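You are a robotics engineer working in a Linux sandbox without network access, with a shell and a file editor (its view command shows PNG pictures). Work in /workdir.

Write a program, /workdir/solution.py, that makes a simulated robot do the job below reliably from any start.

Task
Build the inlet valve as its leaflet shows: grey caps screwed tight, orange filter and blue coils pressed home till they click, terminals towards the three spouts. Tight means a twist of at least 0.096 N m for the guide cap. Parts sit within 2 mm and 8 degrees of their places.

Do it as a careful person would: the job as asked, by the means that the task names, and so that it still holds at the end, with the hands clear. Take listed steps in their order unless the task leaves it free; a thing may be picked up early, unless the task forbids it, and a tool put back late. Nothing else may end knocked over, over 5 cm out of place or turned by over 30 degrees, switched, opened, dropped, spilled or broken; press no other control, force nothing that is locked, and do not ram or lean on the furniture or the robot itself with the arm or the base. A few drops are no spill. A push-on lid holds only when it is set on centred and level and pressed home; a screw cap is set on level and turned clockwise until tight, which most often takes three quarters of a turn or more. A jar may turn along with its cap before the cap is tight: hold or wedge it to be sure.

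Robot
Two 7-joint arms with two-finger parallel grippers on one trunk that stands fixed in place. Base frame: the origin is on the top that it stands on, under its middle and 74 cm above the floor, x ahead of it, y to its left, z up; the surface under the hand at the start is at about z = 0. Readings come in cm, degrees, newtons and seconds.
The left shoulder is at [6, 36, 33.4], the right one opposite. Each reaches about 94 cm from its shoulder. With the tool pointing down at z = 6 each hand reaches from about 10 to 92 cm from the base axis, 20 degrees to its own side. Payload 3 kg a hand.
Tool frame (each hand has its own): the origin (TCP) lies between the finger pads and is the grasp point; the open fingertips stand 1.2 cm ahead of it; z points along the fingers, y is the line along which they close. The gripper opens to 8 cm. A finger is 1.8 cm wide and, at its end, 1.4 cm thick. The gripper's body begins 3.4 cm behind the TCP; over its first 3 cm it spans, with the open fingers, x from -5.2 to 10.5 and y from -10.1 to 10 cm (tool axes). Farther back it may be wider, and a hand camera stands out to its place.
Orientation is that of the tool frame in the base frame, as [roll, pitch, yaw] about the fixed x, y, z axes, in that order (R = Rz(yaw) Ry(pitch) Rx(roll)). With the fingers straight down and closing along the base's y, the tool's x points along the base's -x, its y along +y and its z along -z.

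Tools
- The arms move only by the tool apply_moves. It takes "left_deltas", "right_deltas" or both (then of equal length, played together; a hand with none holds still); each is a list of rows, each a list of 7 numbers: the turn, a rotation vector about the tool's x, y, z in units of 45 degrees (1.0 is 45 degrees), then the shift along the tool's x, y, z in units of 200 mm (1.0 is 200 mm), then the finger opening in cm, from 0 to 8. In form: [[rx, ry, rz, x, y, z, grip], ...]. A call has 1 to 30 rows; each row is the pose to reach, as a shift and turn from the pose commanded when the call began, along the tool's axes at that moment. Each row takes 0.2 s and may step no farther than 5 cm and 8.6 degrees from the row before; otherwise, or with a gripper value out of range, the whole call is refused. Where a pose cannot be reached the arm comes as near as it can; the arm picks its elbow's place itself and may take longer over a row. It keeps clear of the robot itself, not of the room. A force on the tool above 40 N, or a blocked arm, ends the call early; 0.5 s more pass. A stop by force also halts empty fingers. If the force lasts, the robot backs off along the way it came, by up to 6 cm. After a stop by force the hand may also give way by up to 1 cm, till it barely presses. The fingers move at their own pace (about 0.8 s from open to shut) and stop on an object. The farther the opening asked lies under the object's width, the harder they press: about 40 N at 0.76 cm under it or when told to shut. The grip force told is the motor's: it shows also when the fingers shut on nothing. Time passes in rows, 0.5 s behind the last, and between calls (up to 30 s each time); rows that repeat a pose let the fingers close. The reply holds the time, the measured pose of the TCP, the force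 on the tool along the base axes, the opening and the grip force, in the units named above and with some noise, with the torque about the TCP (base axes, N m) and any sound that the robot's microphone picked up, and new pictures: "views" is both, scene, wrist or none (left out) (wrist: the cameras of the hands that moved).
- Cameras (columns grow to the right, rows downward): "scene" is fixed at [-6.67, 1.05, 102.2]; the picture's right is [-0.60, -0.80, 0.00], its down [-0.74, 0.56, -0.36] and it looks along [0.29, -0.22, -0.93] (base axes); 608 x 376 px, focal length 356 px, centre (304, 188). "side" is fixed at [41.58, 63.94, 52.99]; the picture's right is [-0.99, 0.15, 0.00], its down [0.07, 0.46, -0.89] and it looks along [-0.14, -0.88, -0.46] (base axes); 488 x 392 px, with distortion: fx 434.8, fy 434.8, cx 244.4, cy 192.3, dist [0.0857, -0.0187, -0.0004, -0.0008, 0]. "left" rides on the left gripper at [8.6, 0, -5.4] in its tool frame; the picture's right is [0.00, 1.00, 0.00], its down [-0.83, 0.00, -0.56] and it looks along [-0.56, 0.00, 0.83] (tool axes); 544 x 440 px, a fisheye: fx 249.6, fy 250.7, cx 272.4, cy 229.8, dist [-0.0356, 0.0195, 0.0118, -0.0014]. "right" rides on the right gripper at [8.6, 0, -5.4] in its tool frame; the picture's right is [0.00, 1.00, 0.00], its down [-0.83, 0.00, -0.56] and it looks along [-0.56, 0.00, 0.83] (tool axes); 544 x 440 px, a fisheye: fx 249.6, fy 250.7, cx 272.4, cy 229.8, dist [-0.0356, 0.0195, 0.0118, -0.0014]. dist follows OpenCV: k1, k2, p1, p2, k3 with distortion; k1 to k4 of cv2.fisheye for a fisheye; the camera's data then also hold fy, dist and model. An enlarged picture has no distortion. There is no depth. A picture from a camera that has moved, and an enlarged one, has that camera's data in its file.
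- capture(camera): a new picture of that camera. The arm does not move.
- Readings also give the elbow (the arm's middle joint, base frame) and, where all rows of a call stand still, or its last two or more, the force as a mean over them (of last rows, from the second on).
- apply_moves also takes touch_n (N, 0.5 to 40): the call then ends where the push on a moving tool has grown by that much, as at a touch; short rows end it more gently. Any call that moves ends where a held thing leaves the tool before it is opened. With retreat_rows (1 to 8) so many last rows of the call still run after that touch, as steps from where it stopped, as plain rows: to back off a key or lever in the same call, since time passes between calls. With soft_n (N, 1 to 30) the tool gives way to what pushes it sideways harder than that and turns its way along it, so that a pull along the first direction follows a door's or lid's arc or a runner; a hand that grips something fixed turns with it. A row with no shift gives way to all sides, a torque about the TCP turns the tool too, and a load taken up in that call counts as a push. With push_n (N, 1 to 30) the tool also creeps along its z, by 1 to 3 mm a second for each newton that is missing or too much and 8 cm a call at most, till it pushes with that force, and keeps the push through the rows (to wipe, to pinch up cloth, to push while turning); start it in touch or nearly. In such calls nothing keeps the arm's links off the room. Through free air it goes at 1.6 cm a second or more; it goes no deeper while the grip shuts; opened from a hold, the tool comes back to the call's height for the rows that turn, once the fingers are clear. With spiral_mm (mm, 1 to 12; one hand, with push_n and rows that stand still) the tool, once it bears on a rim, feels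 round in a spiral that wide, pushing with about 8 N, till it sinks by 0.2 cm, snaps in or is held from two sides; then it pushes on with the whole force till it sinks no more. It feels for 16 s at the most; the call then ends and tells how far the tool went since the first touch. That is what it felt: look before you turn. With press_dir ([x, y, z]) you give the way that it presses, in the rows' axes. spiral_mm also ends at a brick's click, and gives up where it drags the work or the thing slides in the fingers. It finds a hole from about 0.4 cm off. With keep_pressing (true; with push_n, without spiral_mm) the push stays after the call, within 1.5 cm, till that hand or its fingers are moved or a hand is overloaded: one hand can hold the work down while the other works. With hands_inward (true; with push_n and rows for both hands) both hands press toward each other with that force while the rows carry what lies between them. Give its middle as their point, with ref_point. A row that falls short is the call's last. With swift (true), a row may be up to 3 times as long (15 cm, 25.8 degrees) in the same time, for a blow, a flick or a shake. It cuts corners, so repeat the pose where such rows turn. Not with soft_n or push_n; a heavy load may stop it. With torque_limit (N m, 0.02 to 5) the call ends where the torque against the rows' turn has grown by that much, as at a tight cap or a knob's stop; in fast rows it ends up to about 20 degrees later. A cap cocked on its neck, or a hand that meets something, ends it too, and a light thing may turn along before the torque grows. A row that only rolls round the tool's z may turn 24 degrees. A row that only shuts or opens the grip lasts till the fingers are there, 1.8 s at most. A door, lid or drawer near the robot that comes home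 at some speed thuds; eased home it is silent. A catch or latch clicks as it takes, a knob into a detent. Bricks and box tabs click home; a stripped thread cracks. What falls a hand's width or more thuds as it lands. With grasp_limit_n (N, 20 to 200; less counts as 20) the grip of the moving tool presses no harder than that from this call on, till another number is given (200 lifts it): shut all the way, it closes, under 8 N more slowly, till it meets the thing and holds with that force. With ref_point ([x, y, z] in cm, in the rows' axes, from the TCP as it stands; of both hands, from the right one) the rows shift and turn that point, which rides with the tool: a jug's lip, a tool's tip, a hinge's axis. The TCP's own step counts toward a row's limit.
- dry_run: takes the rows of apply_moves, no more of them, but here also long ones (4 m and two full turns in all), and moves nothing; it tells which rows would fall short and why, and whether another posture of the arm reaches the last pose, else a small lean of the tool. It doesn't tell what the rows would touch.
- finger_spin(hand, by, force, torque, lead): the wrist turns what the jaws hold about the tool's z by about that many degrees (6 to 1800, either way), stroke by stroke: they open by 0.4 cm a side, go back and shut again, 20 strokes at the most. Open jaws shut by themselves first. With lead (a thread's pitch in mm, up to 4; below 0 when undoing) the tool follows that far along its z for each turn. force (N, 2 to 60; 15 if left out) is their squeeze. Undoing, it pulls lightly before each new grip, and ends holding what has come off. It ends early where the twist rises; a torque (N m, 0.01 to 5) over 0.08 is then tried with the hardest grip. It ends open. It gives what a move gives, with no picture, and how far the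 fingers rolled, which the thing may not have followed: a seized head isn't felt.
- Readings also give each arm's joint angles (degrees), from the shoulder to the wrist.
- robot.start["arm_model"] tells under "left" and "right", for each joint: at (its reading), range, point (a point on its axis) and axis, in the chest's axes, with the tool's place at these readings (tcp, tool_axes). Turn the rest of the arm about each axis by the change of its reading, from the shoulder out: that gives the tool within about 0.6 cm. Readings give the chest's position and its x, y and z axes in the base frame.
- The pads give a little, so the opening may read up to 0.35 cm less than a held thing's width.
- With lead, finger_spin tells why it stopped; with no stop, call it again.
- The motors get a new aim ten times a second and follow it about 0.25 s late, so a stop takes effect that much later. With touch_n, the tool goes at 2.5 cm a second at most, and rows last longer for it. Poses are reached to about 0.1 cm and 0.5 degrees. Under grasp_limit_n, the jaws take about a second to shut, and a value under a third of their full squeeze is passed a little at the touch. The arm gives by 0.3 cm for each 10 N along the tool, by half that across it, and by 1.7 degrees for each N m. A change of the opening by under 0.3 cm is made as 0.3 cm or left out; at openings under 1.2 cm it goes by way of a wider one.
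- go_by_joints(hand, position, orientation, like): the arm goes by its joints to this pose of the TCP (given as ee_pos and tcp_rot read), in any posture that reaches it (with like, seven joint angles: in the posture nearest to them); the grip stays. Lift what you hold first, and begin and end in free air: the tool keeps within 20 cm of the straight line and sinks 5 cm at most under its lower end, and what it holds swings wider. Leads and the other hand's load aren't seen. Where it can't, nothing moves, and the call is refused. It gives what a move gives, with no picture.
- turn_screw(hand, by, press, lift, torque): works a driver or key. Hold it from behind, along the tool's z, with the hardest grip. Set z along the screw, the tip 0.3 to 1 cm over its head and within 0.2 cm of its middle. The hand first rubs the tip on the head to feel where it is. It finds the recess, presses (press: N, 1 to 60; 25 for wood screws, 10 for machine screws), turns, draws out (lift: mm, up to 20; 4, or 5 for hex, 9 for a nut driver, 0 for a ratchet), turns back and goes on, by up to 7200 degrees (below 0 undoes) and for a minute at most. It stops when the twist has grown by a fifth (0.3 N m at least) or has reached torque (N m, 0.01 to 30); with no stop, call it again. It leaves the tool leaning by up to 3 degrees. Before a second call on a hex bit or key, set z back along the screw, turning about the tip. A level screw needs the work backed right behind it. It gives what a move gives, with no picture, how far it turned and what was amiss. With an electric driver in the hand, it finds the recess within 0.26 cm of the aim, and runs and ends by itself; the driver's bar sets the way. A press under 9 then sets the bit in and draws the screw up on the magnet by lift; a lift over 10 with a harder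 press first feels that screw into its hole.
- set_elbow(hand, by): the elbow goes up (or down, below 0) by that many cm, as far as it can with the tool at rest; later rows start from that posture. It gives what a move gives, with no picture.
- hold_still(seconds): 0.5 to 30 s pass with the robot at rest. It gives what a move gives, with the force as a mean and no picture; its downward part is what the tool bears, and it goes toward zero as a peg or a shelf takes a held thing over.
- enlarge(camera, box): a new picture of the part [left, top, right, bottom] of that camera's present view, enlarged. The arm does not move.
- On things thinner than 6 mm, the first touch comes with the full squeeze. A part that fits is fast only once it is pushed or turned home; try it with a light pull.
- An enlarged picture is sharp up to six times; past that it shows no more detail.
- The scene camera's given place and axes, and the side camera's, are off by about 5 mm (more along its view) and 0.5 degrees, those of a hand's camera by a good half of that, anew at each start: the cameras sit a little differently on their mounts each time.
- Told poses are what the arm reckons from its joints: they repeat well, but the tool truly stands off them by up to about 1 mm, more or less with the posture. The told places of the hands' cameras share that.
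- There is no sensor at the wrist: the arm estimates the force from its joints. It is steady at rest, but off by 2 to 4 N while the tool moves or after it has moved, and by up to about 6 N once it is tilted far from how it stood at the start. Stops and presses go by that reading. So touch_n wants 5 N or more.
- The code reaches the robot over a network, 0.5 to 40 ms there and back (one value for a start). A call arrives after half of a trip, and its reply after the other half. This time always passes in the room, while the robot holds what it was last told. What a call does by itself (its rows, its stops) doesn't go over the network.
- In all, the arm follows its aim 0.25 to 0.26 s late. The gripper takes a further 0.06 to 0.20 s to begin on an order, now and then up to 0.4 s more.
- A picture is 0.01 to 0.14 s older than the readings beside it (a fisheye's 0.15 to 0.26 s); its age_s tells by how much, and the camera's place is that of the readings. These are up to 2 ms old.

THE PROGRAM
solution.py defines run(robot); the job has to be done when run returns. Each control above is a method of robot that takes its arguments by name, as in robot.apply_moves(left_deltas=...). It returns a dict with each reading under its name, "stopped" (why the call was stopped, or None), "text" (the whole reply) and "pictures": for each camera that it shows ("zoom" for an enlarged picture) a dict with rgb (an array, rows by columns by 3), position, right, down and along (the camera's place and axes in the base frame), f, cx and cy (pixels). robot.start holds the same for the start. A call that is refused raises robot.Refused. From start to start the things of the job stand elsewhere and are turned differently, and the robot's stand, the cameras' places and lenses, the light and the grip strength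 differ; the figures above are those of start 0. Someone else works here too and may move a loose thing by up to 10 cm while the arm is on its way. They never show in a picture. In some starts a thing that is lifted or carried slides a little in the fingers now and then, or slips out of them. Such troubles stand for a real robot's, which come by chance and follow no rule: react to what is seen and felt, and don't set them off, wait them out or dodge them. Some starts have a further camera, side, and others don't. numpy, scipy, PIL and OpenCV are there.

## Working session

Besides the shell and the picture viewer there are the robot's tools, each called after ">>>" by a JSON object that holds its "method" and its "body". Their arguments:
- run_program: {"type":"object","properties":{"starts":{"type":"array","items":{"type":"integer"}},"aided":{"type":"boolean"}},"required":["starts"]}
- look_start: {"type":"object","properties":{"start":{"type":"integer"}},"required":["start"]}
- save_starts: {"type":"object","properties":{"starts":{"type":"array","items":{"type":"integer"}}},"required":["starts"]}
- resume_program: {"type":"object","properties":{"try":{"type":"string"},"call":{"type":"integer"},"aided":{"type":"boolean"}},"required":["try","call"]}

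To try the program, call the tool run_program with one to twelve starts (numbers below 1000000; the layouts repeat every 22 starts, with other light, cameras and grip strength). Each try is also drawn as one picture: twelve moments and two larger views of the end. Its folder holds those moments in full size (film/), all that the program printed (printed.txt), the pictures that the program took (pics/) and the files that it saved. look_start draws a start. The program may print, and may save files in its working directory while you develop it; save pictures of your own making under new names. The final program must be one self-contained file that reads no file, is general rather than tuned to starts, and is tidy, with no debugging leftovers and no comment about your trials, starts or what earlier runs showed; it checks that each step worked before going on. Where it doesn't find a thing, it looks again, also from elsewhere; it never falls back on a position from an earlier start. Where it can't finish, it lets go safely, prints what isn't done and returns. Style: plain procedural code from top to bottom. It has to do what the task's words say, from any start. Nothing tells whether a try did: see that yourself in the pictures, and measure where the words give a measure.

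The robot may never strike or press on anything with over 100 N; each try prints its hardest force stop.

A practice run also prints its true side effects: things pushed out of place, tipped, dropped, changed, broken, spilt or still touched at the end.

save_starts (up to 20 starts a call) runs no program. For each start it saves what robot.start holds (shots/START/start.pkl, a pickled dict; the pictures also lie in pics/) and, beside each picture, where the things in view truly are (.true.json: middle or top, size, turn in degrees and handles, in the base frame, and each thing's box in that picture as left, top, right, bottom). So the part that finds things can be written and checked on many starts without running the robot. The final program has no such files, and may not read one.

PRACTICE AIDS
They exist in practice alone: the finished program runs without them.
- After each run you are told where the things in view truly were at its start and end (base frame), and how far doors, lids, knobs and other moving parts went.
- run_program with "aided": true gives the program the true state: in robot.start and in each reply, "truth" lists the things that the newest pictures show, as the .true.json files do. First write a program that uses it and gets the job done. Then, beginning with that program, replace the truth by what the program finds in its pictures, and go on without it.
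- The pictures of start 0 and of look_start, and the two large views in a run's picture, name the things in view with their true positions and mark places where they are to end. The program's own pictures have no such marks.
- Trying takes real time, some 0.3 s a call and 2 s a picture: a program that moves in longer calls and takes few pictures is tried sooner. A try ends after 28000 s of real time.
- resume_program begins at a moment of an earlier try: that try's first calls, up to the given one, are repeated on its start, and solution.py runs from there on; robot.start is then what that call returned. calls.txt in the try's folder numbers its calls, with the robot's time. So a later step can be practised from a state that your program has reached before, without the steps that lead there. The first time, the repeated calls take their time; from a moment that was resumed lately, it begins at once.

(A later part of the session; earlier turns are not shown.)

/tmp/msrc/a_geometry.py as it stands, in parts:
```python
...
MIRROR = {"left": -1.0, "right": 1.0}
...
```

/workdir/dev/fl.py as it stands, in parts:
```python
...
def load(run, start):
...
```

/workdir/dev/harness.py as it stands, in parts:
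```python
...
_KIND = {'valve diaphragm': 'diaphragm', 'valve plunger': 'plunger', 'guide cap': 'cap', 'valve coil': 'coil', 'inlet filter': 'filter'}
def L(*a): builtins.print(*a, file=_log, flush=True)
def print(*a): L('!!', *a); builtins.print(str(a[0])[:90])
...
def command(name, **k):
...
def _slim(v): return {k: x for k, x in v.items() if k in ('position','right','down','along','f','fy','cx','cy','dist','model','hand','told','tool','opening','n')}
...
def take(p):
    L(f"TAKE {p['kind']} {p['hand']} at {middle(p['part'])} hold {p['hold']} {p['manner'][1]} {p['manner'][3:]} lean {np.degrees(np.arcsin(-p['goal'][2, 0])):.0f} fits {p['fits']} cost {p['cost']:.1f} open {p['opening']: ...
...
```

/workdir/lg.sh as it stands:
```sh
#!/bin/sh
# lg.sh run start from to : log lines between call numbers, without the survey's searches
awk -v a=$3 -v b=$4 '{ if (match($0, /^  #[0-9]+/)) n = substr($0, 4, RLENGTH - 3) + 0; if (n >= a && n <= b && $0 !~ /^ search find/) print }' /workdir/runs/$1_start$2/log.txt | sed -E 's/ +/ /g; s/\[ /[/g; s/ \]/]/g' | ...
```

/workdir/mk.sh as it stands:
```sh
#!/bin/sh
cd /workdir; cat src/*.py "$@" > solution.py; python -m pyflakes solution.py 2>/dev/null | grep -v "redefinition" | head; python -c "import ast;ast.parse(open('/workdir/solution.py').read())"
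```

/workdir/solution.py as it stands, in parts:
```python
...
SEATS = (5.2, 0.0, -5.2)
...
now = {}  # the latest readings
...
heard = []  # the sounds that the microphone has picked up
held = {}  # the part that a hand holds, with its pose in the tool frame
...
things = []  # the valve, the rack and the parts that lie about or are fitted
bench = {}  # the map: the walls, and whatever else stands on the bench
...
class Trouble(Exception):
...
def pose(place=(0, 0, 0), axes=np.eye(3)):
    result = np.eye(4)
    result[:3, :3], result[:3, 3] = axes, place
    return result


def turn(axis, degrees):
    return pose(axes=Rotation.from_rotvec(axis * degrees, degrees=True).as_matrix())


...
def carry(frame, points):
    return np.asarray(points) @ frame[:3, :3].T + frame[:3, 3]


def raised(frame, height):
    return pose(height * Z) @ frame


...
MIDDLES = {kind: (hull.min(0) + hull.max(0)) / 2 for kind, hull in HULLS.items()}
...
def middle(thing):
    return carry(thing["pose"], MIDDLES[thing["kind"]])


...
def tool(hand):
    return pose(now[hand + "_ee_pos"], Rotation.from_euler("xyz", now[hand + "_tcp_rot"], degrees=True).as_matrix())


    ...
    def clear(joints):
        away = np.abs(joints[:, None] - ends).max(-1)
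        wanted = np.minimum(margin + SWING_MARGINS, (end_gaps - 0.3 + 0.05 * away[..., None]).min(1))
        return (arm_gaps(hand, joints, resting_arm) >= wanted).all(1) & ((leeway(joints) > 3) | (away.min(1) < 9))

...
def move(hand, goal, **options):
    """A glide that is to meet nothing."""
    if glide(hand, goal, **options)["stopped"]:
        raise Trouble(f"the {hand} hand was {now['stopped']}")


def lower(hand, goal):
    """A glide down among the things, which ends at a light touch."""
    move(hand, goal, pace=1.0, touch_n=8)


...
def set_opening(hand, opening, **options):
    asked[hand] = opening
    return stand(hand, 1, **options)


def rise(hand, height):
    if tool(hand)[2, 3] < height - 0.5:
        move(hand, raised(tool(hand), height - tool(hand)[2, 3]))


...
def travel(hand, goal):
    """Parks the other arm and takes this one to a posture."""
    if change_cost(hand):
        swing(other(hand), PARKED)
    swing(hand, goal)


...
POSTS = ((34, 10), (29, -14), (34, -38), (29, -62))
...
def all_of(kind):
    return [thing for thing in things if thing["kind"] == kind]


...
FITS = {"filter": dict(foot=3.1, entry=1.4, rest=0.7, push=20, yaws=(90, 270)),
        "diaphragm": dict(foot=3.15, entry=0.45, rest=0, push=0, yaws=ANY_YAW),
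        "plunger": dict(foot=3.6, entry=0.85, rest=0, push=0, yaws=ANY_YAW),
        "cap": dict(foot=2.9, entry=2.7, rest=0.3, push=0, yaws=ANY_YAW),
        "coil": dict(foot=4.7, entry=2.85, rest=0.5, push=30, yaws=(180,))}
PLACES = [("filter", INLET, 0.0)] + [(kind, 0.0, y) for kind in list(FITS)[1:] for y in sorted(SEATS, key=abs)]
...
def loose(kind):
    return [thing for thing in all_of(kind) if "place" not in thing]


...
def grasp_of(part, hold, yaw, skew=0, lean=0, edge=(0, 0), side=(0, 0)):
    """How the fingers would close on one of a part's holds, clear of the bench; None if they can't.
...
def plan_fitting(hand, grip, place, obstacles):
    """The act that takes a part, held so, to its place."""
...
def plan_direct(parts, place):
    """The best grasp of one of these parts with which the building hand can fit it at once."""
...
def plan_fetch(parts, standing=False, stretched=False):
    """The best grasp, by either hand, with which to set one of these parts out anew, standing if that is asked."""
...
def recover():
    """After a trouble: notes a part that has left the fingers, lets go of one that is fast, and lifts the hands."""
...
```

```bash
cd /workdir && grep -n -E "^(TAKE|PUT|INSERT|!!)|passed its limit|blocked|thud|heard: (pop|crack)" runs/035_start7/log.txt | sed -E 's/ +/ /g; s/\[ /[/g' | cut -d: -f2- | cut -c1-210 | head -90
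```

```text
TAKE coil right at [17.28 -45.46 1.4 ] hold 0 0 ((0, 0), (0, 0)) lean -40 fits False cost 12.7 open 4.8 way 2 h10 #78 real 693
PUT coil at [45. -60. 0.] lean -35 tilt 5 cost 6.7 goal z 2.47 #92
TAKE filter right at [11.45 -21.18 1.4 ] hold 2 0 ((0, 0), (0, 0)) lean -50 fits False cost 7.4 open 4.0 way 2 h14 #103 real 873
PUT filter at [17. -68. 0.] lean -40 tilt 10 cost 7.5 goal z 1.92 #117
TAKE filter right at [17.14 -67.74 1.4 ] hold 1 0 ((0, 0), (0, 0)) lean -0 fits True cost 5.1 open 3.1 way 2 h14 #130 real 955
INSERT ('filter', 5.6, 0.0) #148
TAKE diaphragm right at [40.81 -25.89 0.65] hold 0 0 ((0, 0), (0, 0)) lean -0 fits True cost 4.7 open 2.8 way 2 h14 #164 real 1049
!! the fingers did not close on the diaphragm
TAKE diaphragm right at [41.1 -25.99 0.65] hold 0 0 ((0, 0), (0, 0)) lean -0 fits True cost 4.7 open 2.8 way 2 h14 #175 real 1071
!! a diaphragm is no longer where it was
TAKE diaphragm right at [36.18 -26.31 0.65] hold 0 0 ((0, 0), (0, 0)) lean -0 fits True cost 6.7 open 2.8 way 2 h12 #185 real 1117
INSERT ('diaphragm', 0.0, 0.0) #197
TAKE diaphragm right at [45.97 -38.67 0.65] hold 0 0 ((0, 0), (0, 0)) lean 10 fits False cost 3.0 open 2.8 way 2 h14 #218 real 1213
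PUT diaphragm at [17. -68. 0.] lean 10 tilt 4 cost 5.7 goal z 2.15 #231
TAKE diaphragm right at [17.02 -68. 0.65] hold 0 0 ((0, 0), (0, 0)) lean -0 fits True cost 4.2 open 2.8 way 2 h14 #241 real 1292
INSERT ('diaphragm', 0.0, 5.2) #253
TAKE diaphragm right at [46.38 -28.29 0.65] hold 0 0 ((0, 0), (0, 0)) lean 10 fits False cost 4.1 open 2.8 way 2 h14 #271 real 1382
TAKE diaphragm right at [46.73 -28.45 0.65] hold 0 0 ((0, 0), (0, 0)) lean 20 fits False cost 4.7 open 2.8 way 2 h14 #276 real 1391
PUT diaphragm at [43. -22. 0.] lean 20 tilt 0 cost 5.6 goal z 1.86 #288
TAKE diaphragm right at [42.95 -21.94 0.65] hold 0 0 ((0, 0), (0, 0)) lean -0 fits True cost 2.8 open 2.8 way 2 h14 #298 real 1463
INSERT ('diaphragm', 0.0, -5.2) #310
TAKE plunger right at [33.63 -21.01 1.9 ] hold 0 0 ((0, 0), (0, 0)) lean -0 fits True cost 5.1 open 2.3 way 2 h14 #324 real 1521
INSERT ('plunger', 0.0, 0.0) #337
TAKE plunger right at [29.43 -21.03 1.9 ] hold 0 0 ((0, 0), (0, 0)) lean -0 fits True cost 7.9 open 2.3 way 2 h9 #357 real 1612
INSERT ('plunger', 0.0, 5.2) #370
TAKE plunger right at [25.23 -21.05 1.9 ] hold 0 0 ((0, 0), (0, 0)) lean -0 fits True cost 9.3 open 2.3 way 2 h9 #386 real 1677
INSERT ('plunger', 0.0, -5.2) #398
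TAKE cap right at [34.32 -62.4 1.31] hold 0 0 ((0, 0), (0, 0)) lean 10 fits False cost 6.7 open 2.8 way 2 h14 #416 real 1741
PUT cap at [17. -68. 0.] lean -55 tilt 43 cost 11.6 goal z 3.89 #430
TAKE cap right at [18.92 -66.92 2.33] hold 0 0 ((0, 0), (0, 0)) lean -0 fits True cost 4.1 open 2.8 way 2 h14 #444 real 1819
INSERT ('cap', 0.0, 0.0) #456
TAKE cap right at [16.42 -55.84 1.31] hold 0 0 ((0, 0), (0, 0)) lean 20 fits False cost 10.5 open 2.8 way 2 h12 #497 real 2011
PUT cap at [43. -26. 0.] lean -55 tilt 39 cost 11.5 goal z 3.99 #511
TAKE cap right at [42.25 -24.56 2.33] hold 0 0 ((0, 0), (0, 0)) lean -0 fits True cost 4.1 open 2.8 way 2 h14 #531 real 2102
INSERT ('cap', 0.0, 5.2) #543
TAKE cap right at [44.61 -50.07 1.31] hold 0 0 ((0, 0), (0, 0)) lean -0 fits False cost 12.7 open 2.8 way 2 h14 #580 real 2251
PUT cap at [43. -18. 0.] lean 0 tilt 112 cost 15.8 goal z 1.54 #595
TAKE cap right at [42.97 -18.03 1.31] hold 0 0 ((0, 0), (0, 0)) lean -0 fits False cost 7.7 open 2.8 way 2 h14 #606 real 2314
PUT cap at [15. -66. 0.] lean -65 tilt 47 cost 12.5 goal z 3.72 #618
TAKE cap right at [17.22 -65.95 2.33] hold 0 0 ((0, 0), (0, 0)) lean -0 fits True cost 2.7 open 2.8 way 2 h14 #628 real 2373
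INSERT ('cap', 0.0, -5.2) #642
 #679 1291s fi r {'by': 90, 'force': 60, 'torque': 0.15, 'lead': 2} [31.02 -48.71 6.85] q[70 13 -78 170 63 14 30] F[2.3, 0.9, 2.6] op 1.1 37.1 stopped: the force on the tool passed its limit at 42 N (the readin
 #682 1296s fi r {'by': 90, 'force': 60, 'torque': 0.15, 'lead': 2} [31.05 -48.72 6.8 ] q[67 9 -78 172 55 12 9] F[2.0, 1.1, 3.1] op 1.1 37.0 stopped: the force on the tool passed its limit at 40 N (the readings
 #685 1300s fi r {'by': 90, 'force': 60, 'torque': 0.15, 'lead': 2} [31.04 -48.71 6.8 ] q[68 10 -78 172 56 12 8] F[2.8, 0.4, 1.8] op 1.1 36.8 stopped: the force on the tool passed its limit at 40 N (the reading
 #688 1305s fi r {'by': 90, 'force': 60, 'torque': 0.15, 'lead': 2} [31.04 -48.7 6.89] q[69 8 -80 172 52 11 14] F[1.9, 0.8, -0.4] op 1.1 37.1 stopped: the force on the tool passed its limit at 49 N (the reading
 #691 1309s fi r {'by': 90, 'force': 60, 'torque': 0.15, 'lead': 2} [31.08 -48.82 6.81] q[66 8 -77 172 52 10 11] F[2.8, 0.4, 1.6] op 1.1 36.6 stopped: the force on the tool passed its limit at 42 N (the reading
 #694 1312s fi r {'by': 90, 'force': 60, 'torque': 0.15, 'lead': 2} [31.05 -48.82 6.83] q[66 8 -77 172 52 10 11] F[3.3, 1.9, 1.5] op 1.1 36.8 stopped: the force on the tool passed its limit at 40 N (the reading
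 #697 1316s fi r {'by': 90, 'force': 60, 'torque': 0.15, 'lead': 2} [31.05 -48.81 6.82] q[67 9 -78 172 54 11 10] F[0.7, 2.9, 7.1] op 1.1 37.0 stopped: the force on the tool passed its limit at 44 N (the reading
 #700 1320s fi r {'by': 90, 'force': 60, 'torque': 0.15, 'lead': 2} [31.06 -48.88 6.83] q[67 9 -78 172 54 11 10] F[3.4, 0.7, 1.4] op 1.1 37.5 stopped: the force on the tool passed its limit at 58 N (the reading
 #703 1323s fi r {'by': 90, 'force': 60, 'torque': 0.15, 'lead': 2} [31.04 -48.73 6.82] q[67 9 -77 172 55 11 9] F[2.4, 2.1, 2.7] op 1.1 37.1 stopped: the force on the tool passed its limit at 40 N (the readings
 #706 1327s fi r {'by': 90, 'force': 60, 'torque': 0.15, 'lead': 2} [31.05 -48.67 6.77] q[67 9 -77 172 56 11 9] F[-1.9, 5.6, 14.7] op 1.1 36.7 stopped: the force on the tool passed its limit at 40 N (the readin
 #709 1332s fi r {'by': 90, 'force': 60, 'torque': 0.15, 'lead': 2} [31.03 -48.67 6.79] q[67 10 -77 172 57 11 8] F[2.0, 1.4, 2.7] op 1.1 37.3 stopped: the force on the tool passed its limit at 40 N (the reading
 #712 1336s fi r {'by': 90, 'force': 60, 'torque': 0.15, 'lead': 2} [31.02 -48.69 6.83] q[68 10 -78 172 57 11 8] F[1.5, 1.5, 1.9] op 1.1 36.4 stopped: the force on the tool passed its limit at 47 N (the reading
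 #715 1339s fi r {'by': 90, 'force': 60, 'torque': 0.15, 'lead': 2} [31.02 -48.61 6.82] q[68 10 -77 172 57 11 8] F[1.1, 0.5, 2.1] op 1.1 36.6 stopped: the force on the tool passed its limit at 40 N (the reading
 #718 1344s fi r {'by': 90, 'force': 60, 'torque': 0.15, 'lead': 2} [31.03 -48.68 6.66] q[67 13 -75 170 64 13 23] F[0.8, -0.6, 3.3] op 1.1 37.2 stopped: the force on the tool passed its limit at 40 N (the readi
 #721 1350s fi r {'by': 90, 'force': 60, 'torque': 0.15, 'lead': 2} [31.01 -48.67 6.68] q[68 15 -76 170 67 15 25] F[1.2, 0.8, 1.8] op 1.1 37.2 stopped: the force on the tool passed its limit at 40 N (the readin
 #724 1356s fi r {'by': 90, 'force': 60, 'torque': 0.15, 'lead': 2} [31.03 -48.6 6.76] q[70 14 -77 170 65 15 20] F[1.4, 2.3, 1.8] op 1.08 37.0 stopped: the force on the tool passed its limit at 40 N (the readin
 #727 1362s fi r {'by': 90, 'force': 60, 'torque': 0.15, 'lead': 2} [31.03 -48.66 6.78] q[68 12 -77 171 62 13 9] F[2.1, 2.6, 0.2] op 1.12 37.3 stopped: the force on the tool passed its limit at 46 N (the readin
TAKE coil right at [45.01 -59.98 1.4 ] hold 0 0 ((0, 0), (0, 0)) lean -0 fits True cost 4.0 open 4.8 way 2 h14 #734 real 2629
!! the right hand was stopped in row 1 (right hand): the held thing left the tool; the commanded pose is now the measured one
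TAKE coil right at [25.3 -59.65 1.4 ] hold 0 0 ((0, 0), (0, 0)) lean -0 fits True cost 4.8 open 4.8 way 2 h14 #754 real 2660
INSERT ('coil', 0.0, 0.0) #769
TAKE coil right at [45.05 -60.28 1.4 ] hold 0 0 ((0, 0), (0, 0)) lean -0 fits True cost 4.3 open 4.8 way 2 h14 #790 real 2727
INSERT ('coil', 0.0, 5.2) #804
TAKE coil right at [23.81 -48.08 1.4 ] hold 0 0 ((0, 0), (0, 0)) lean -10 fits False cost 10.0 open 4.8 way 2 h14 #827 real 2796
TAKE coil right at [23.73 -48.02 1.4 ] hold 0 -15 ((0, 0), (0, 0)) lean -10 fits False cost 11.9 open 5.5 way 2 h9 #832 real 2811
PUT coil at [41. -64. 0.] lean -10 tilt 0 cost 4.8 goal z 2.53 #846
TAKE coil right at [41. -63.99 1.4 ] hold 0 0 ((0, 0), (0, 0)) lean -0 fits True cost 2.7 open 4.8 way 2 h14 #861 real 2898
INSERT ('coil', 0.0, -5.2) #874
 #878 1583s go r dq 10 [32.96 -62.77 14.87] q[58 2 -98 148 -13 50 30] F[1.0, 1.2, 0.5] op 0.0 29.0 heard: thud stopped (right hand): the held thing left the tool
!! the right arm was stopped (right hand): the held thing left the tool; the commanded pose is now the measured one
TAKE coil right at [23.56 -64.66 1.62] hold 1 0 ((1, 0.65), (0, 0)) lean 15 fits False cost 10.4 open 4.9 way 2 h14 #885 real 2947
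!! the fingers did not close on the coil
TAKE coil right at [23.64 -64.53 1.58] hold 1 10 ((1, 0), (0, 0)) lean 35 fits False cost 10.8 open 5.4 way 2 h14 #897 real 2986
PUT coil at [41. -64. 0.] lean -55 tilt 0 cost 6.1 goal z 3.56 #910
TAKE coil right at [41.04 -64.04 1.4 ] hold 0 0 ((0, 0), (0, 0)) lean -0 fits True cost 3.4 open 4.8 way 2 h14 #921 real 3053
INSERT ('coil', 0.0, -5.2) #935
!! The valve is built.
```

```bash
cd /workdir && ./lg.sh 035 7 642 690 300 | cut -c1-330;  ./lg.sh 035 7 724 753 260; ./lg.sh 035 7 164 176 220; grep -n "#679" -A0 runs/035_start7/log.txt | cut -c150-600
```

```text
 #643 1200s go r dq 2 [31.26 -55.41 14.04] q[76 63 -96 164 76 64 3] F[2.1, 1.7, 0.6] op 1.12 37.2
 fit[96] check_fitted plunger share 0.74 at [31.2 -48.73 5.14] tilt 1.8 moved [0.02 -0.02 -0.06] [1.78 0.42 0.] TRUE [31.1, -48.7, 5.2] tilt 0 yaw 58.0
 fit[97] seen_shift valve share 0.83 at [32.5 -43.55 2.14] tilt 0.1 moved [-0.06 -0.04 -0.04] [0.02 -0. -0.] 
 #647 1202s ap r n3 [31.14 -48.65 14.02] q[96 66 -99 171 77 67 16] F[1.5, -0.6, 0.5] op 1.12 37.1
 #648 1204s ap r n4 {'touch_n': 8} [31.17 -48.61 10.42] q[91 63 -89 170 85 62 13] F[1.7, 2.2, 3.2] op 1.12 36.9
 fit[98] look_at_held cap share 0.68 at [31.24 -48.66 8.98] tilt 0.9 moved [0.04 0.08 0.1] [0.11 -0.57 -0.] TRUE [31.1, -48.6, 9.0] tilt 1 yaw 7.0
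 goal [31.12 -48.67 6.54]
 #651 1207s ap r n1 {'touch_n': 8} [31.08 -48.69 9.85] q[90 62 -88 170 86 62 11] F[1.8, 1.0, 3.6] op 1.12 37.2
 #652 1212s ap r n29 {'touch_n': 6} [31.11 -48.71 7.27] q[86 62 -80 168 93 60 9] F[3.0, 1.0, 3.6] op 1.12 36.9 stopped in row 23 (right hand): TOUCH
 #653 1217s ap r n3 {'push_n': 10, 'spiral_mm': 3} [31.04 -48.8 6.97] q[85 61 -80 168 93 59 9] F[3.3, 1.4, 2.3] op 1.12 37.4 the right tool went since the first touch: [-0.09, -0.09, -0.25] stopped in row 3 (right hand): it sank and bears again, or is held from two sides
 LEFT cap [-0.08 -0.13 0.43] True
 #654 1218s ap r n1 [31.04 -48.8 6.97] q[85 61 -80 168 93 59 9] F[3.4, 1.3, 1.9] op 1.71 0.0
 #655 1226s fi r {'by': 90, 'force': 60, 'torque': 0.15, 'lead': 2} [30.92 -48.72 6.97] q[81 44 -80 168 87 42 99] F[1.7, 2.0, 1.6] op 1.91 0.1 fingers rolled: 90.0 strokes: 2
 #656 1226s ap r n1 [30.92 -48.73 6.97] q[81 44 -80 168 87 42 99] F[1.6, 2.0, 1.6] op 1.91 0.0
 #657 1229s ap r n12 [31.03 -48.79 7.] q[80 40 -81 168 85 39 9] F[1.0, 1.8, 1.3] op 1.91 0.1
 #658 1231s ap r n2 {'touch_n': 15} [31.01 -48.81 9.02] q[87 41 -89 170 79 41 13] F[2.2, 1.3, -1.8] op 1.91 0.1
 #659 1232s ap r n2 [31.05 -48.81 13.91] q[100 49 -106 172 68 51 20] F[1.9, 0.0, -0.4] op 1.91 0.1
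STEP #659
 #660 1235s ap r n1 [31.07 -48.81 13.91] q[100 49 -106 172 68 51 19] F[1.9, 0.5, -0.3] op 2.5 0.0
 #661 1236s go r dq 3 [32.98 -55.4 13.99] q[74 71 -94 161 80 73 -12] F[0.0, 1.8, 1.8] op 2.5 0.2
 fit[99] seen_shift valve share 0.38 at [32.54 -43.53 2.17] tilt 0.1 moved [-0.03 -0.02 -0.] [0. -0. -0.] 
 #664 1239s ap r n3 [31.13 -48.74 14.03] q[93 73 -97 170 80 75 -1] F[2.5, -0.4, 0.3] op 2.5 0.0
 #665 1241s ap r n5 {'touch_n': 8} [31.19 -48.7 9.63] q[89 70 -86 169 90 70 -4] F[3.0, 1.2, 3.5] op 2.5 0.1
 #666 1243s ap r n3 {'touch_n': 8} [31.11 -48.66 6.86] q[86 70 -79 168 96 68 -6] F[0.5, 1.8, 1.2] op 2.5 0.1
 #667 1250s fi r {'by': 90, 'force': 60, 'torque': 0.15, 'lead': 2} [31.03 -48.68 6.8] q[81 49 -80 168 88 48 83] F[1.5, 2.3, 1.9] op 1.91 0.0 fingers rolled: 90.0 strokes: 2
 #668 1251s ap r n1 [31.03 -48.68 6.8] q[81 49 -80 168 88 48 83] F[1.5, 2.4, 1.9] op 1.91 0.1
 #669 1254s ap r n12 [31.14 -48.7 6.8] q[80 46 -80 168 88 45 -7] F[2.4, 2.0, 0.9] op 1.91 0.0
 #670 1261s fi r {'by': 90, 'force': 60, 'torque': 0.15, 'lead': 2} [30.97 -48.67 6.85] q[79 37 -80 168 83 36 84] F[1.8, 0.7, 0.8] op 1.91 0.0 fingers rolled: 90.0 strokes: 2
 #671 1262s ap r n1 [30.97 -48.67 6.85] q[79 37 -80 168 83 36 84] F[1.7, 0.8, 0.8] op 1.91 0.1
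 #672 1265s ap r n12 [31.15 -48.66 6.74] q[75 28 -79 168 78 29 -5] F[2.3, 0.5, 1.9] op 1.91 0.1
 #673 1272s fi r {'by': 90, 'force': 60, 'torque': 0.15, 'lead': 2} [31.02 -48.67 6.78] q[76 29 -80 168 79 29 85] F[3.1, 2.5, 2.1] op 1.91 0.2 fingers rolled: 90.0 strokes: 2
 #674 1273s ap r n1 [31.02 -48.67 6.78] q[76 29 -80 168 79 29 85] F[3.1, 2.5, 2.0] op 1.91 0.1
 #675 1276s ap r n12 [31.2 -48.67 6.74] q[70 15 -77 170 65 17 3] F[1.3, 1.3, 2.1] op 1.91 0.1
 #676 1283s fi r {'by': 90, 'force': 60, 'torque': 0.15, 'lead': 2} [30.96 -48.71 6.75] q[74 24 -79 169 75 24 87] F[3.0, 1.3, 2.1] op 1.91 0.0 fingers rolled: 90.0 strokes: 2
 #677 1284s ap r n1 [30.96 -48.71 6.75] q[74 24 -79 169 75 24 87] F[2.9, 1.4, 2.1] op 1.91 0.1
 #678 1287s ap r n12 [31.24 -48.65 6.73] q[68 13 -76 170 61 14 6] F[0.1, 2.0, 1.5] op 1.91 0.0
 #679 1291s fi r {'by': 90, 'force': 60, 'torque': 0.15, 'lead': 2} [31.02 -48.71 6.85] q[70 13 -78 170 63 14 30] F[2.3, 0.9, 2.6] op 1.1 37.1 stopped: the force on the tool passed its limit at 42 N (the readings are from after the stop) fingers rolled: 21.0 strokes: 1
 #680 1292s ap r n1 [31.02 -48.71 6.85] q[70 13 -78 170 63 14 30] F[1.8, 1.5, 2.4] op 1.78 0.1
 #681 1294s ap r n4 [31.23 -48.67 6.71] q[67 12 -76 171 59 13 7] F[-1.2, 1.2, 2.3] op 1.78 0.1
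 #682 1296s fi r {'by': 90, 'force': 60, 'torque': 0.15, 'lead': 2} [31.05 -48.72 6.8] q[67 9 -78 172 55 12 9] F[2.0, 1.1, 3.1] op 1.1 37.0 stopped: the force on the tool passed its limit at 40 N (the readings are from after the stop) fingers rolled: 0.0 strokes: 0
 #683 1297s ap r n1 [31.05 -48.71 6.8] q[67 10 -78 172 55 12 9] F[1.1, 0.1, 2.4] op 1.8 0.1
 #684 1298s ap r n1 [31.22 -48.71 6.72] q[66 10 -75 171 57 12 8] F[1.3, 2.0, 2.9] op 1.8 0.1
 #685 1300s fi r {'by': 90, 'force': 60, 'torque': 0.15, 'lead': 2} [31.04 -48.71 6.8] q[68 10 -78 172 56 12 8] F[2.8, 0.4, 1.8] op 1.1 36.8 stopped: the force on the tool passed its limit at 40 N (the readings are from after the stop) fingers rolled: 0.0 strokes: 0
 #686 1301s ap r n1 [31.05 -48.71 6.8] q[68 10 -78 172 56 12 8] F[1.8, 1.4, 2.6] op 1.8 0.1
 #687 1302s ap r n1 [31.19 -48.75 6.77] q[67 11 -77 171 58 12 8] F[1.7, 1.0, 3.2] op 1.8 0.0
 #688 1305s fi r {'by': 90, 'force': 60, 'torque': 0.15, 'lead': 2} [31.04 -48.7 6.89] q[69 8 -80 172 52 11 14] F[1.9, 0.8, -0.4] op 1.1 37.1 stopped: the force on the tool passed its limit at 49 N (the readings are from after the stop) fingers rolled: 1.0 strokes: 1
 #689 1306s ap r n1 [31.04 -48.7 6.89] q[69 8 -80 172 52 10 14] F[1.5, 0.8, -0.5] op 1.8 0.0
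 #690 1307s ap r n1 [31.19 -48.77 6.79] q[66 9 -77 172 54 11 10] F[1.4, 2.1, 1.4] op 1.8 0.0
 #724 1356s fi r {'by': 90, 'force': 60, 'torque': 0.15, 'lead': 2} [31.03 -48.6 6.76] q[70 14 -77 170 65 15 20] F[1.4, 2.3, 1.8] op 1.08 37.0 stopped: the force on the tool passed its limit at 40 N (the readings are from after the stop) fingers rolled: 17.0 s
 #725 1358s ap r n1 [31.03 -48.6 6.75] q[70 14 -77 170 65 15 20] F[1.5, 1.6, 2.1] op 1.78 0.1
 #726 1359s ap r n3 [31.11 -48.6 6.72] q[68 13 -76 170 65 14 2] F[0.7, 1.9, 2.6] op 1.78 0.0
 #727 1362s fi r {'by': 90, 'force': 60, 'torque': 0.15, 'lead': 2} [31.03 -48.66 6.78] q[68 12 -77 171 62 13 9] F[2.1, 2.6, 0.2] op 1.12 37.3 stopped: the force on the tool passed its limit at 46 N (the readings are from after the stop) fingers rolled: 1.0 st
 #728 1363s ap r n1 [31.03 -48.66 6.78] q[68 12 -76 171 62 13 9] F[1.2, 1.8, 0.3] op 1.82 0.2
 #729 1364s ap r n1 [31.07 -48.55 6.75] q[69 13 -76 170 64 14 3] F[0.2, 0.3, 1.4] op 1.82 0.0
 #730 1377s fi r {'by': 90, 'force': 60, 'torque': 0.15, 'lead': 2} [31.02 -48.5 6.76] q[70 15 -77 170 66 16 16] F[2.7, 1.4, 1.0] op 1.91 0.0 fingers rolled: 2.0 strokes: 2 stopped: the twist at the wrist rose to the torque asked for
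 #731 1377s ap r n1 [31.02 -48.5 6.76] q[70 15 -77 170 66 16 16] F[2.7, 1.4, 1.0] op 1.91 0.0
 #732 1378s ap r n2 [31.06 -48.55 6.75] q[69 13 -76 170 65 14 2] F[1.6, 0.8, 2.1] op 1.91 0.0
 #733 1380s ap r n2 {'touch_n': 15} [31.06 -48.57 8.7] q[90 20 -96 172 64 22 5] F[1.5, 2.2, 0.9] op 1.91 0.1
 #734 1380s ap r n2 [31.05 -48.51 14.09] q[107 40 -114 173 59 43 9] F[2.3, 0.0, -0.6] op 1.91 0.0
STEP #734
TAKE coil right at [45.01 -59.98 1.4] hold 0 0 ((0, 0), (0, 0)) lean -0 fits True cost 4.0 open 4.8 way 2 h14 #734 real 2629
 #735 1382s ap r n1 [31.06 -48.53 14.06] q[106 40 -114 173 59 43 9] F[2.1, -0.3, -0.3] op 4.81 0.2
 #736 1384s go r dq 4 [35.72 -66.34 20.13] q[81 17 -123 152 11 35 -22] F[3.2, 2.0, 0.7] op 4.81 0.0
 #737 1386s go r dq 1 [44.4 -60.32 13.99] q[69 -21 -106 144 -37 35 -36] F[0.5, 0.9, 0.5] op 4.81 0.0
 search look_at coil 0.92 [45.24 -59.96 1.4] off 0.23 tilt 0
 fit[100] look_at coil share 0.82 at [45.22 -60. 1.4] tilt 0.0 moved [-0.02 -0.04 -0.] [0. -0.01 0.43] TRUE [45.1, -60.0, 1.4] tilt 0 yaw 120.0
 #740 1389s ap r n1 [44.39 -60.35 14.02] q[69 -21 -105 144 -37 35 -36] F[1.2, 1.1, 0.5] op 4.81 0.0
 #741 1389s ap r n1 [44.67 -60.36 14.01] q[70 -22 -106 144 -37 36 -36] F[1.9, 1.5, 0.6] op 4.81 0.0
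 #742 1393s ap r n9 {'touch_n': 8} [44.57 -60.36 5.47] q[90 -32 -130 140 -56 30 -23] F[1.9, 2.3, 2.2] op 4.81 0.1
 #743 1395s ap r n3 {'touch_n': 8} [44.57 -60.37 2.47] q[95 -36 -136 138 -62 28 -19] F[0.8, -0.6, 3.0] op 4.81 0.0
 #744 1397s ap r n1 {'grasp_limit_n': 200} [44.6 -60.35 2.48] q[94 -36 -136 138 -61 28 -20] F[1.5, -0.6, 2.9] op 3.13 36.5
 #745 1398s ap r n2 {'touch_n': 15} [44.57 -60.33 4.47] q[91 -34 -132 139 -58 29 -23] F[1.9, 1.4, -0.1] op 2.68 0.0
 #746 1398s ap r n4 [44.58 -60.32 4.89] q[90 -33 -131 140 -57 30 -23] F[2.2, 1.6, -0.6] op 0.0 0.1 stopped in row 1 (right hand): the held thing left the tool
!! the right hand was stopped in row 1 (right hand): the held thing left the tool; the commanded pose is now the measured one
 #748 1404s ap r n8 {'touch_n': 15} [44.57 -60.37 11.98] q[76 -24 -113 143 -41 35 -34] F[0.3, 1.4, -1.2] op 0.0 28.6
STEP #748
 #749 1405s go r dq 1 [44.56 -60.33 18.99] q[50 -16 -84 144 -25 41 -44] F[2.4, 0.3, 0.8] op 0.0 28.6
 #750 1407s go r dq 2 [48.69 -60.36 32.68] q[27 17 -56 105 -3 95 -31] F[1.2, 1.1, 1.3] op 0.0 29.4
 fit[101] find coil share 0.87 at [45.05 -60.28 1.4] tilt 0.0 moved [0.08 -0.03 0.] [0. -0. 2.2] 
TAKE coil right at [25.3 -59.65 1.4] hold 0 0 ((0, 0), (0, 0)) lean -0 fits True cost 4.8 open 4.8 way 2 h14 #754 real 2660
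 #165 304s ap r n1 [36.69 -43.46 14.02] q[99 69 -96 164 79 71 -64] F[1.0, 0.9, -0.5] op 2.81 0.0
 #166 306s go r dq 0 [40.81 -25.86 13.98] q[125 33 -98 159 55 41 -37] F[1.4, -0.6, 1.6] op 2.81 0.0
 search look_at diaphragm 1.00 [41.13 -26. 0.65] off 0.34 tilt 0
 fit[26] look_at diaphragm share 0.92 at [41.1 -25.99 0.65] tilt 0.0 moved [-0.03 0.01 -0.] [-0. -0.01 0.04] TRUE [41.0, -26.0, 0.7] tilt 0 yaw -144.0
 #169 308s ap r n1 [41.18 -25.94 13.98] q[124 33 -97 158 55 41 -37] F[-0.1, 0.3, 0.9] op 2.81 0.0
 #170 312s ap r n10 {'touch_n': 8} [41.07 -26.01 4.99] q[92 31 -60 154 72 28 -50] F[1.3, 0.9, 2.2] op 2.81 0.0
 #171 314s ap r n4 {'touch_n': 8} [41.11 -26. 1.83] q[84 36 -51 151 81 28 -56] F[4.2, -0.8, 2.7] op 2.81 0.2
 #172 316s ap r n1 {'grasp_limit_n': 20} [41.1 -26. 1.83] q[84 36 -51 151 81 28 -56] F[4.2, -0.8, 2.7] op 0.04 0.1
 #173 317s ap r n1 [41.1 -26. 1.82] q[84 36 -51 151 81 28 -56] F[4.2, -0.9, 2.6] op 2.83 0.0
!! the fingers did not close on the diaphragm
 #175 323s ap r n11 {'touch_n': 15} [41.07 -25.97 12.04] q[119 27 -92 159 53 34 -36] F[1.3, -0.4, -1.1] op 2.83 0.1
STEP #175
TAKE diaphragm right at [41.1 -25.99 0.65] hold 0 0 ((0, 0), (0, 0)) lean -0 fits True cost 4.7 open 2.8 way 2 h14 #175 real 1071
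 #176 325s ap r n1 [41.08 -25.96 12.04] q[119 27 -92 159 53 34 -36] F[1.4, -0.3, -1.0] op 2.83 0.1
.1 37.1 stopped: the force on the tool passed its limit at 42 N (the readings are from after the stop) fingers rolled: 21.0 strokes: 1
```

```bash
cd /workdir && ls runs/035_start3/pics | sed -n '1,12p'; ls runs/035_start3/pics | wc -l; du -sh runs/035_start3 runs; df -h /workdir | tail -1; nproc; python - <<'EOF'
import pickle
r=pickle.load(open('/workdir/runs/035_start3/fits.pkl','rb'))
for t in r[48]['truth']:
    if 'plunger' in t['name']: print(t)
print(r[48]['views'][0].keys(), r[48]['views'][0]['n'])
EOF
sed -n 268,276p runs/035_start3/calls.txt | cut -c1-150; for s in 1 2 16 17; do grep -H -E "passed its limit|blocked" runs/035_start$s/log.txt | sed -E 's/ +/ /g' | cut -c1-250; done
```

```text
000_left.json
000_left.png
000_right.json
000_right.png
000_scene.json
000_scene.png
000_side.json
000_side.png
007_left.json
007_left.png
008_zoom.json
008_zoom.png
208
52M	runs/035_start3
2.2G	runs
/dev/vda        252G  3.9G   78G   5% /
2
{'name': 'valve plunger', 'centre': [24.1, -11.3, 1.5], 'size': [0.7, 0.7, 3.2], 'yaw': 68.0, 'tilt': 90, 'foot_top_z': [1.1, 2.0]}
{'name': 'valve plunger', 'centre': [31.0, -33.6, 5.2], 'size': [0.7, 0.7, 3.2], 'yaw': 119.0, 'tilt': 0, 'foot_top_z': [3.6, 6.8]}
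{'name': 'valve plunger', 'centre': [33.7, -11.0, 1.9], 'size': [0.7, 0.7, 3.2], 'yaw': 90.0, 'tilt': 0, 'foot_top_z': [0.3, 3.5]}
dict_keys(['position', 'right', 'down', 'along', 'f', 'cx', 'cy', 'hand', 'told', 'tool', 'opening', 'n']) 275
268 439.8 s go_by_joints
269 440.7 s go_by_joints
270 442.3 s hold_still
271 444.0 s go_by_joints
272 445.0 s hold_still
273 445.1 s capture
274 445.4 s enlarge
275 445.4 s enlarge
276 454.9 s apply_moves
runs/035_start1/log.txt: #160 260s ap r n1 {'grasp_limit_n': 20} [ 44.08 -41.99 2.05] q[ 58 38 -52 148 79 29 -34] F[-3.1, 3.3, 6.1] op 0.55 23.4 stopped in row 1 (right hand): the force on the tool passed its limit at 40 N (the readings are from afte
runs/035_start1/log.txt: #191 307s ap r n1 {'grasp_limit_n': 20} [ 16.77 -17.42 1.98] q[ 68 19 6 159 141 -3 -97] F[-0.4, 1.0, 3.7] op 0.55 29.1 stopped in row 1 (right hand): the force on the tool passed its limit at 40 N (the readings are from after
runs/035_start1/log.txt: #221 359s ap r n1 {'grasp_limit_n': 20} [ 13.73 -55.24 1.9 ] q[-60 19 4 159 150 -2 19] F[-1.7, 1.1, 0.7] op 0.62 14.5 stopped in row 1 (right hand): the force on the tool passed its limit at 40 N (the readings are from after 
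runs/035_start2/log.txt: #96 187s ap r n2 {'touch_n': 15} [ 14.16 -49.59 5. ] q[-32 22 16 166 124 -22 86] F[-1.2, -0.9, 3.2] op 0.75 30.6 stopped in row 2 (right hand): the force on the tool passed its limit at 40 N (the readings are from after the s
runs/035_start2/log.txt:!! the right hand was stopped in row 2 (right hand): the force on the tool passed its limit at 40 N (the readings are from after the stop); the commanded pose is now the measured one
runs/035_start16/log.txt: #206 396s ap r n1 {'grasp_limit_n': 20} [ 44.37 -34.23 1.98] q[-110 -38 128 148 78 29 -37] F[-3.7, 1.8, 3.7] op 0.59 18.9 stopped in row 1 (right hand): the force on the tool passed its limit at 40 N (the readings are from a
runs/035_start17/log.txt: #182 301s ap l n1 {'grasp_limit_n': 20} [ 39.26 -12.78 1.92] q[ 51 38 4 116 -7 27 46] F[-1.1, 1.3, 1.8] op 0.6 17.8 stopped in row 1 (left hand): the force on the tool passed its limit at 40 N (the readings are from after th
```

```bash
cd /workdir && cat > dev/x3.py <<'EOF'


# ---- drop experiment (dev only)
def finish():
    rng = np.random.default_rng(int(abs(now['left_ee_pos'][1] * 1000 + middle(all_of('coil')[0])[0] * 1000)))
    drops = []
    order = ['plunger', 'diaphragm', 'filter', 'plunger', 'cap', 'diaphragm', 'coil', 'plunger', 'diaphragm', 'cap', 'coil']
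    pickle.dump([_slim(v) for v in _scans], open('scans.pkl', 'wb'))
    for kind in order:
        try:
            parts = [p for p in loose(kind) if not p.get('done')]
            place = next(p for p in PLACES if p[0] == kind) if kind == 'filter' else (kind, 0.0, float(rng.choice(SEATS)))
            for _ in range(2):
                if not held and parts:
                    plan = plan_direct(parts, place) or (kind == 'cap' and plan_fetch(parts))
                    if not plan: break
                    take(plan)
            if not held: continue
            hand = held['hand']
            mode = rng.choice(['origin', 'sight', 'over', 'mid'], p=[0.35, 0.25, 0.2, 0.2] if kind == 'plunger' else [0.15, 0.35, 0.25, 0.25])
            if mode != 'origin':
                grip = held if held['fits'] else dict(held, inside=grasp_of(dict(kind=kind, pose=np.eye(4)), 0, 0)['inside'])
                act = plan_fitting(hand, grip, place, all_of('valve'))
                if act is None: mode = 'origin'
                else:
                    travel(hand, act['posture'])
                    if mode != 'sight': move(hand, act['way'][1])
                    if mode == 'mid': lower(hand, raised(act['goal'], FITS[kind]['entry'] + rng.uniform(1.2, 3)))
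            at = tool(hand) @ held['inside']; at = carry(at, MIDDLES[kind])
            before = [dict(t) for t in things]
            heard.clear(); set_opening(hand, held['width'] + 2); held.clear(); command('hold_still', seconds=3); sounds = list(heard)
            rise(hand, 14)
            post = min(POSTS, key=lambda p: abs(p[1] - at[1]))
            views = scan([post])
            truth = now.get('truth') or []
            cands = [t for t in truth if _KIND.get(t['name']) == kind and not any(norm(np.array(t['centre']) - middle(k)) < 0.9 for k in all_of(kind))]
            if not cands:
                command('capture', camera='scene'); truth = now.get('truth') or []
                cands = [t for t in truth if _KIND.get(t['name']) == kind and not any(norm(np.array(t['centre']) - middle(k)) < 0.9 for k in all_of(kind))]
            t = min(cands, key=lambda t: norm(np.array(t['centre']) - at)) if cands else None
            v = all_of('valve')[0]['pose'][:3, 3]
            L('DROP', kind, mode, at - v * (1, 1, 0), '->', t and (np.array(t['centre']) - v * (1, 1, 0), t['tilt'], t['yaw'], t['foot_top_z']), sounds)
            drops.append(dict(kind=kind, mode=mode, at=at, truth=t, all=truth, things=before, views=[_slim(x) for x in views], wide=_slim(bench['views'][-1]), mount=dict(mount), tint=dict(bench_tint)))
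            pickle.dump(drops, open('drops.pkl', 'wb'))
            if t:
                A = turn(Z, t['yaw'] - 90) @ turn(Y, t['tilt'])
                things.append(dict(kind=kind, pose=pose(np.array(t['centre']) - carry(A, MIDDLES[kind])) @ A, floor=t['foot_top_z'][0], done=True))
        except Trouble as trouble:
            print(trouble)
            try: recover()
            except Trouble: pass
_scans = []
_scan = scan
def scan(posts):
    v = _scan(posts); _scans.extend(v); return v
EOF
./mk.sh dev/harness.py dev/x3.py && python -c "import ast;ast.parse(open('solution.py').read());print('ok')"; cat dev/mk2.sh; sed -n 1,200p dev/mock.py 2>/dev/null | wc -l; ls dev
```

```text
ok
#!/bin/bash
# run the mock on the given layouts, two at a time
cd /workdir; export OMP_NUM_THREADS=1 OPENBLAS_NUM_THREADS=1; mkdir -p /tmp/mock; rm -rf /tmp/msrc; cp -r src /tmp/msrc; export SRC=/tmp/msrc
printf '%s\n' "$@" | xargs -P2 -I{} sh -c 'timeout 500 python dev/mock.py {} > /tmp/mock/{}.txt 2>&1'
for n in "$@"; do cat /tmp/mock/$n.txt | tr '\n' ' ' | cut -c1-600; echo; done | grep .
61
collect.py
diag.py
dry.py
ed.py
fl.py
hard.py
harness.py
layouts.pkl
legs.py
lib.py
maps.py
mk2.sh
mock.py
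mock0.py
mounts.pkl
mounts2.pkl
ov.py
ref3.py
slides.py
st.py
stock0.pkl
stock1.pkl
stock10.pkl
stock11.pkl
stock12.pkl
stock13.pkl
stock14.pkl
stock15.pkl
stock2.pkl
stock3.pkl
stock4.pkl
stock5.pkl
stock6.pkl
stock7.pkl
stock8.pkl
stock9.pkl
why.py
x1.py
x2.py
x3.py
```

```bash
cd /workdir
(dev/mk2.sh 0 5 13 > /tmp/mock_a.txt 2>&1 &)
```

```text
(no output)
```

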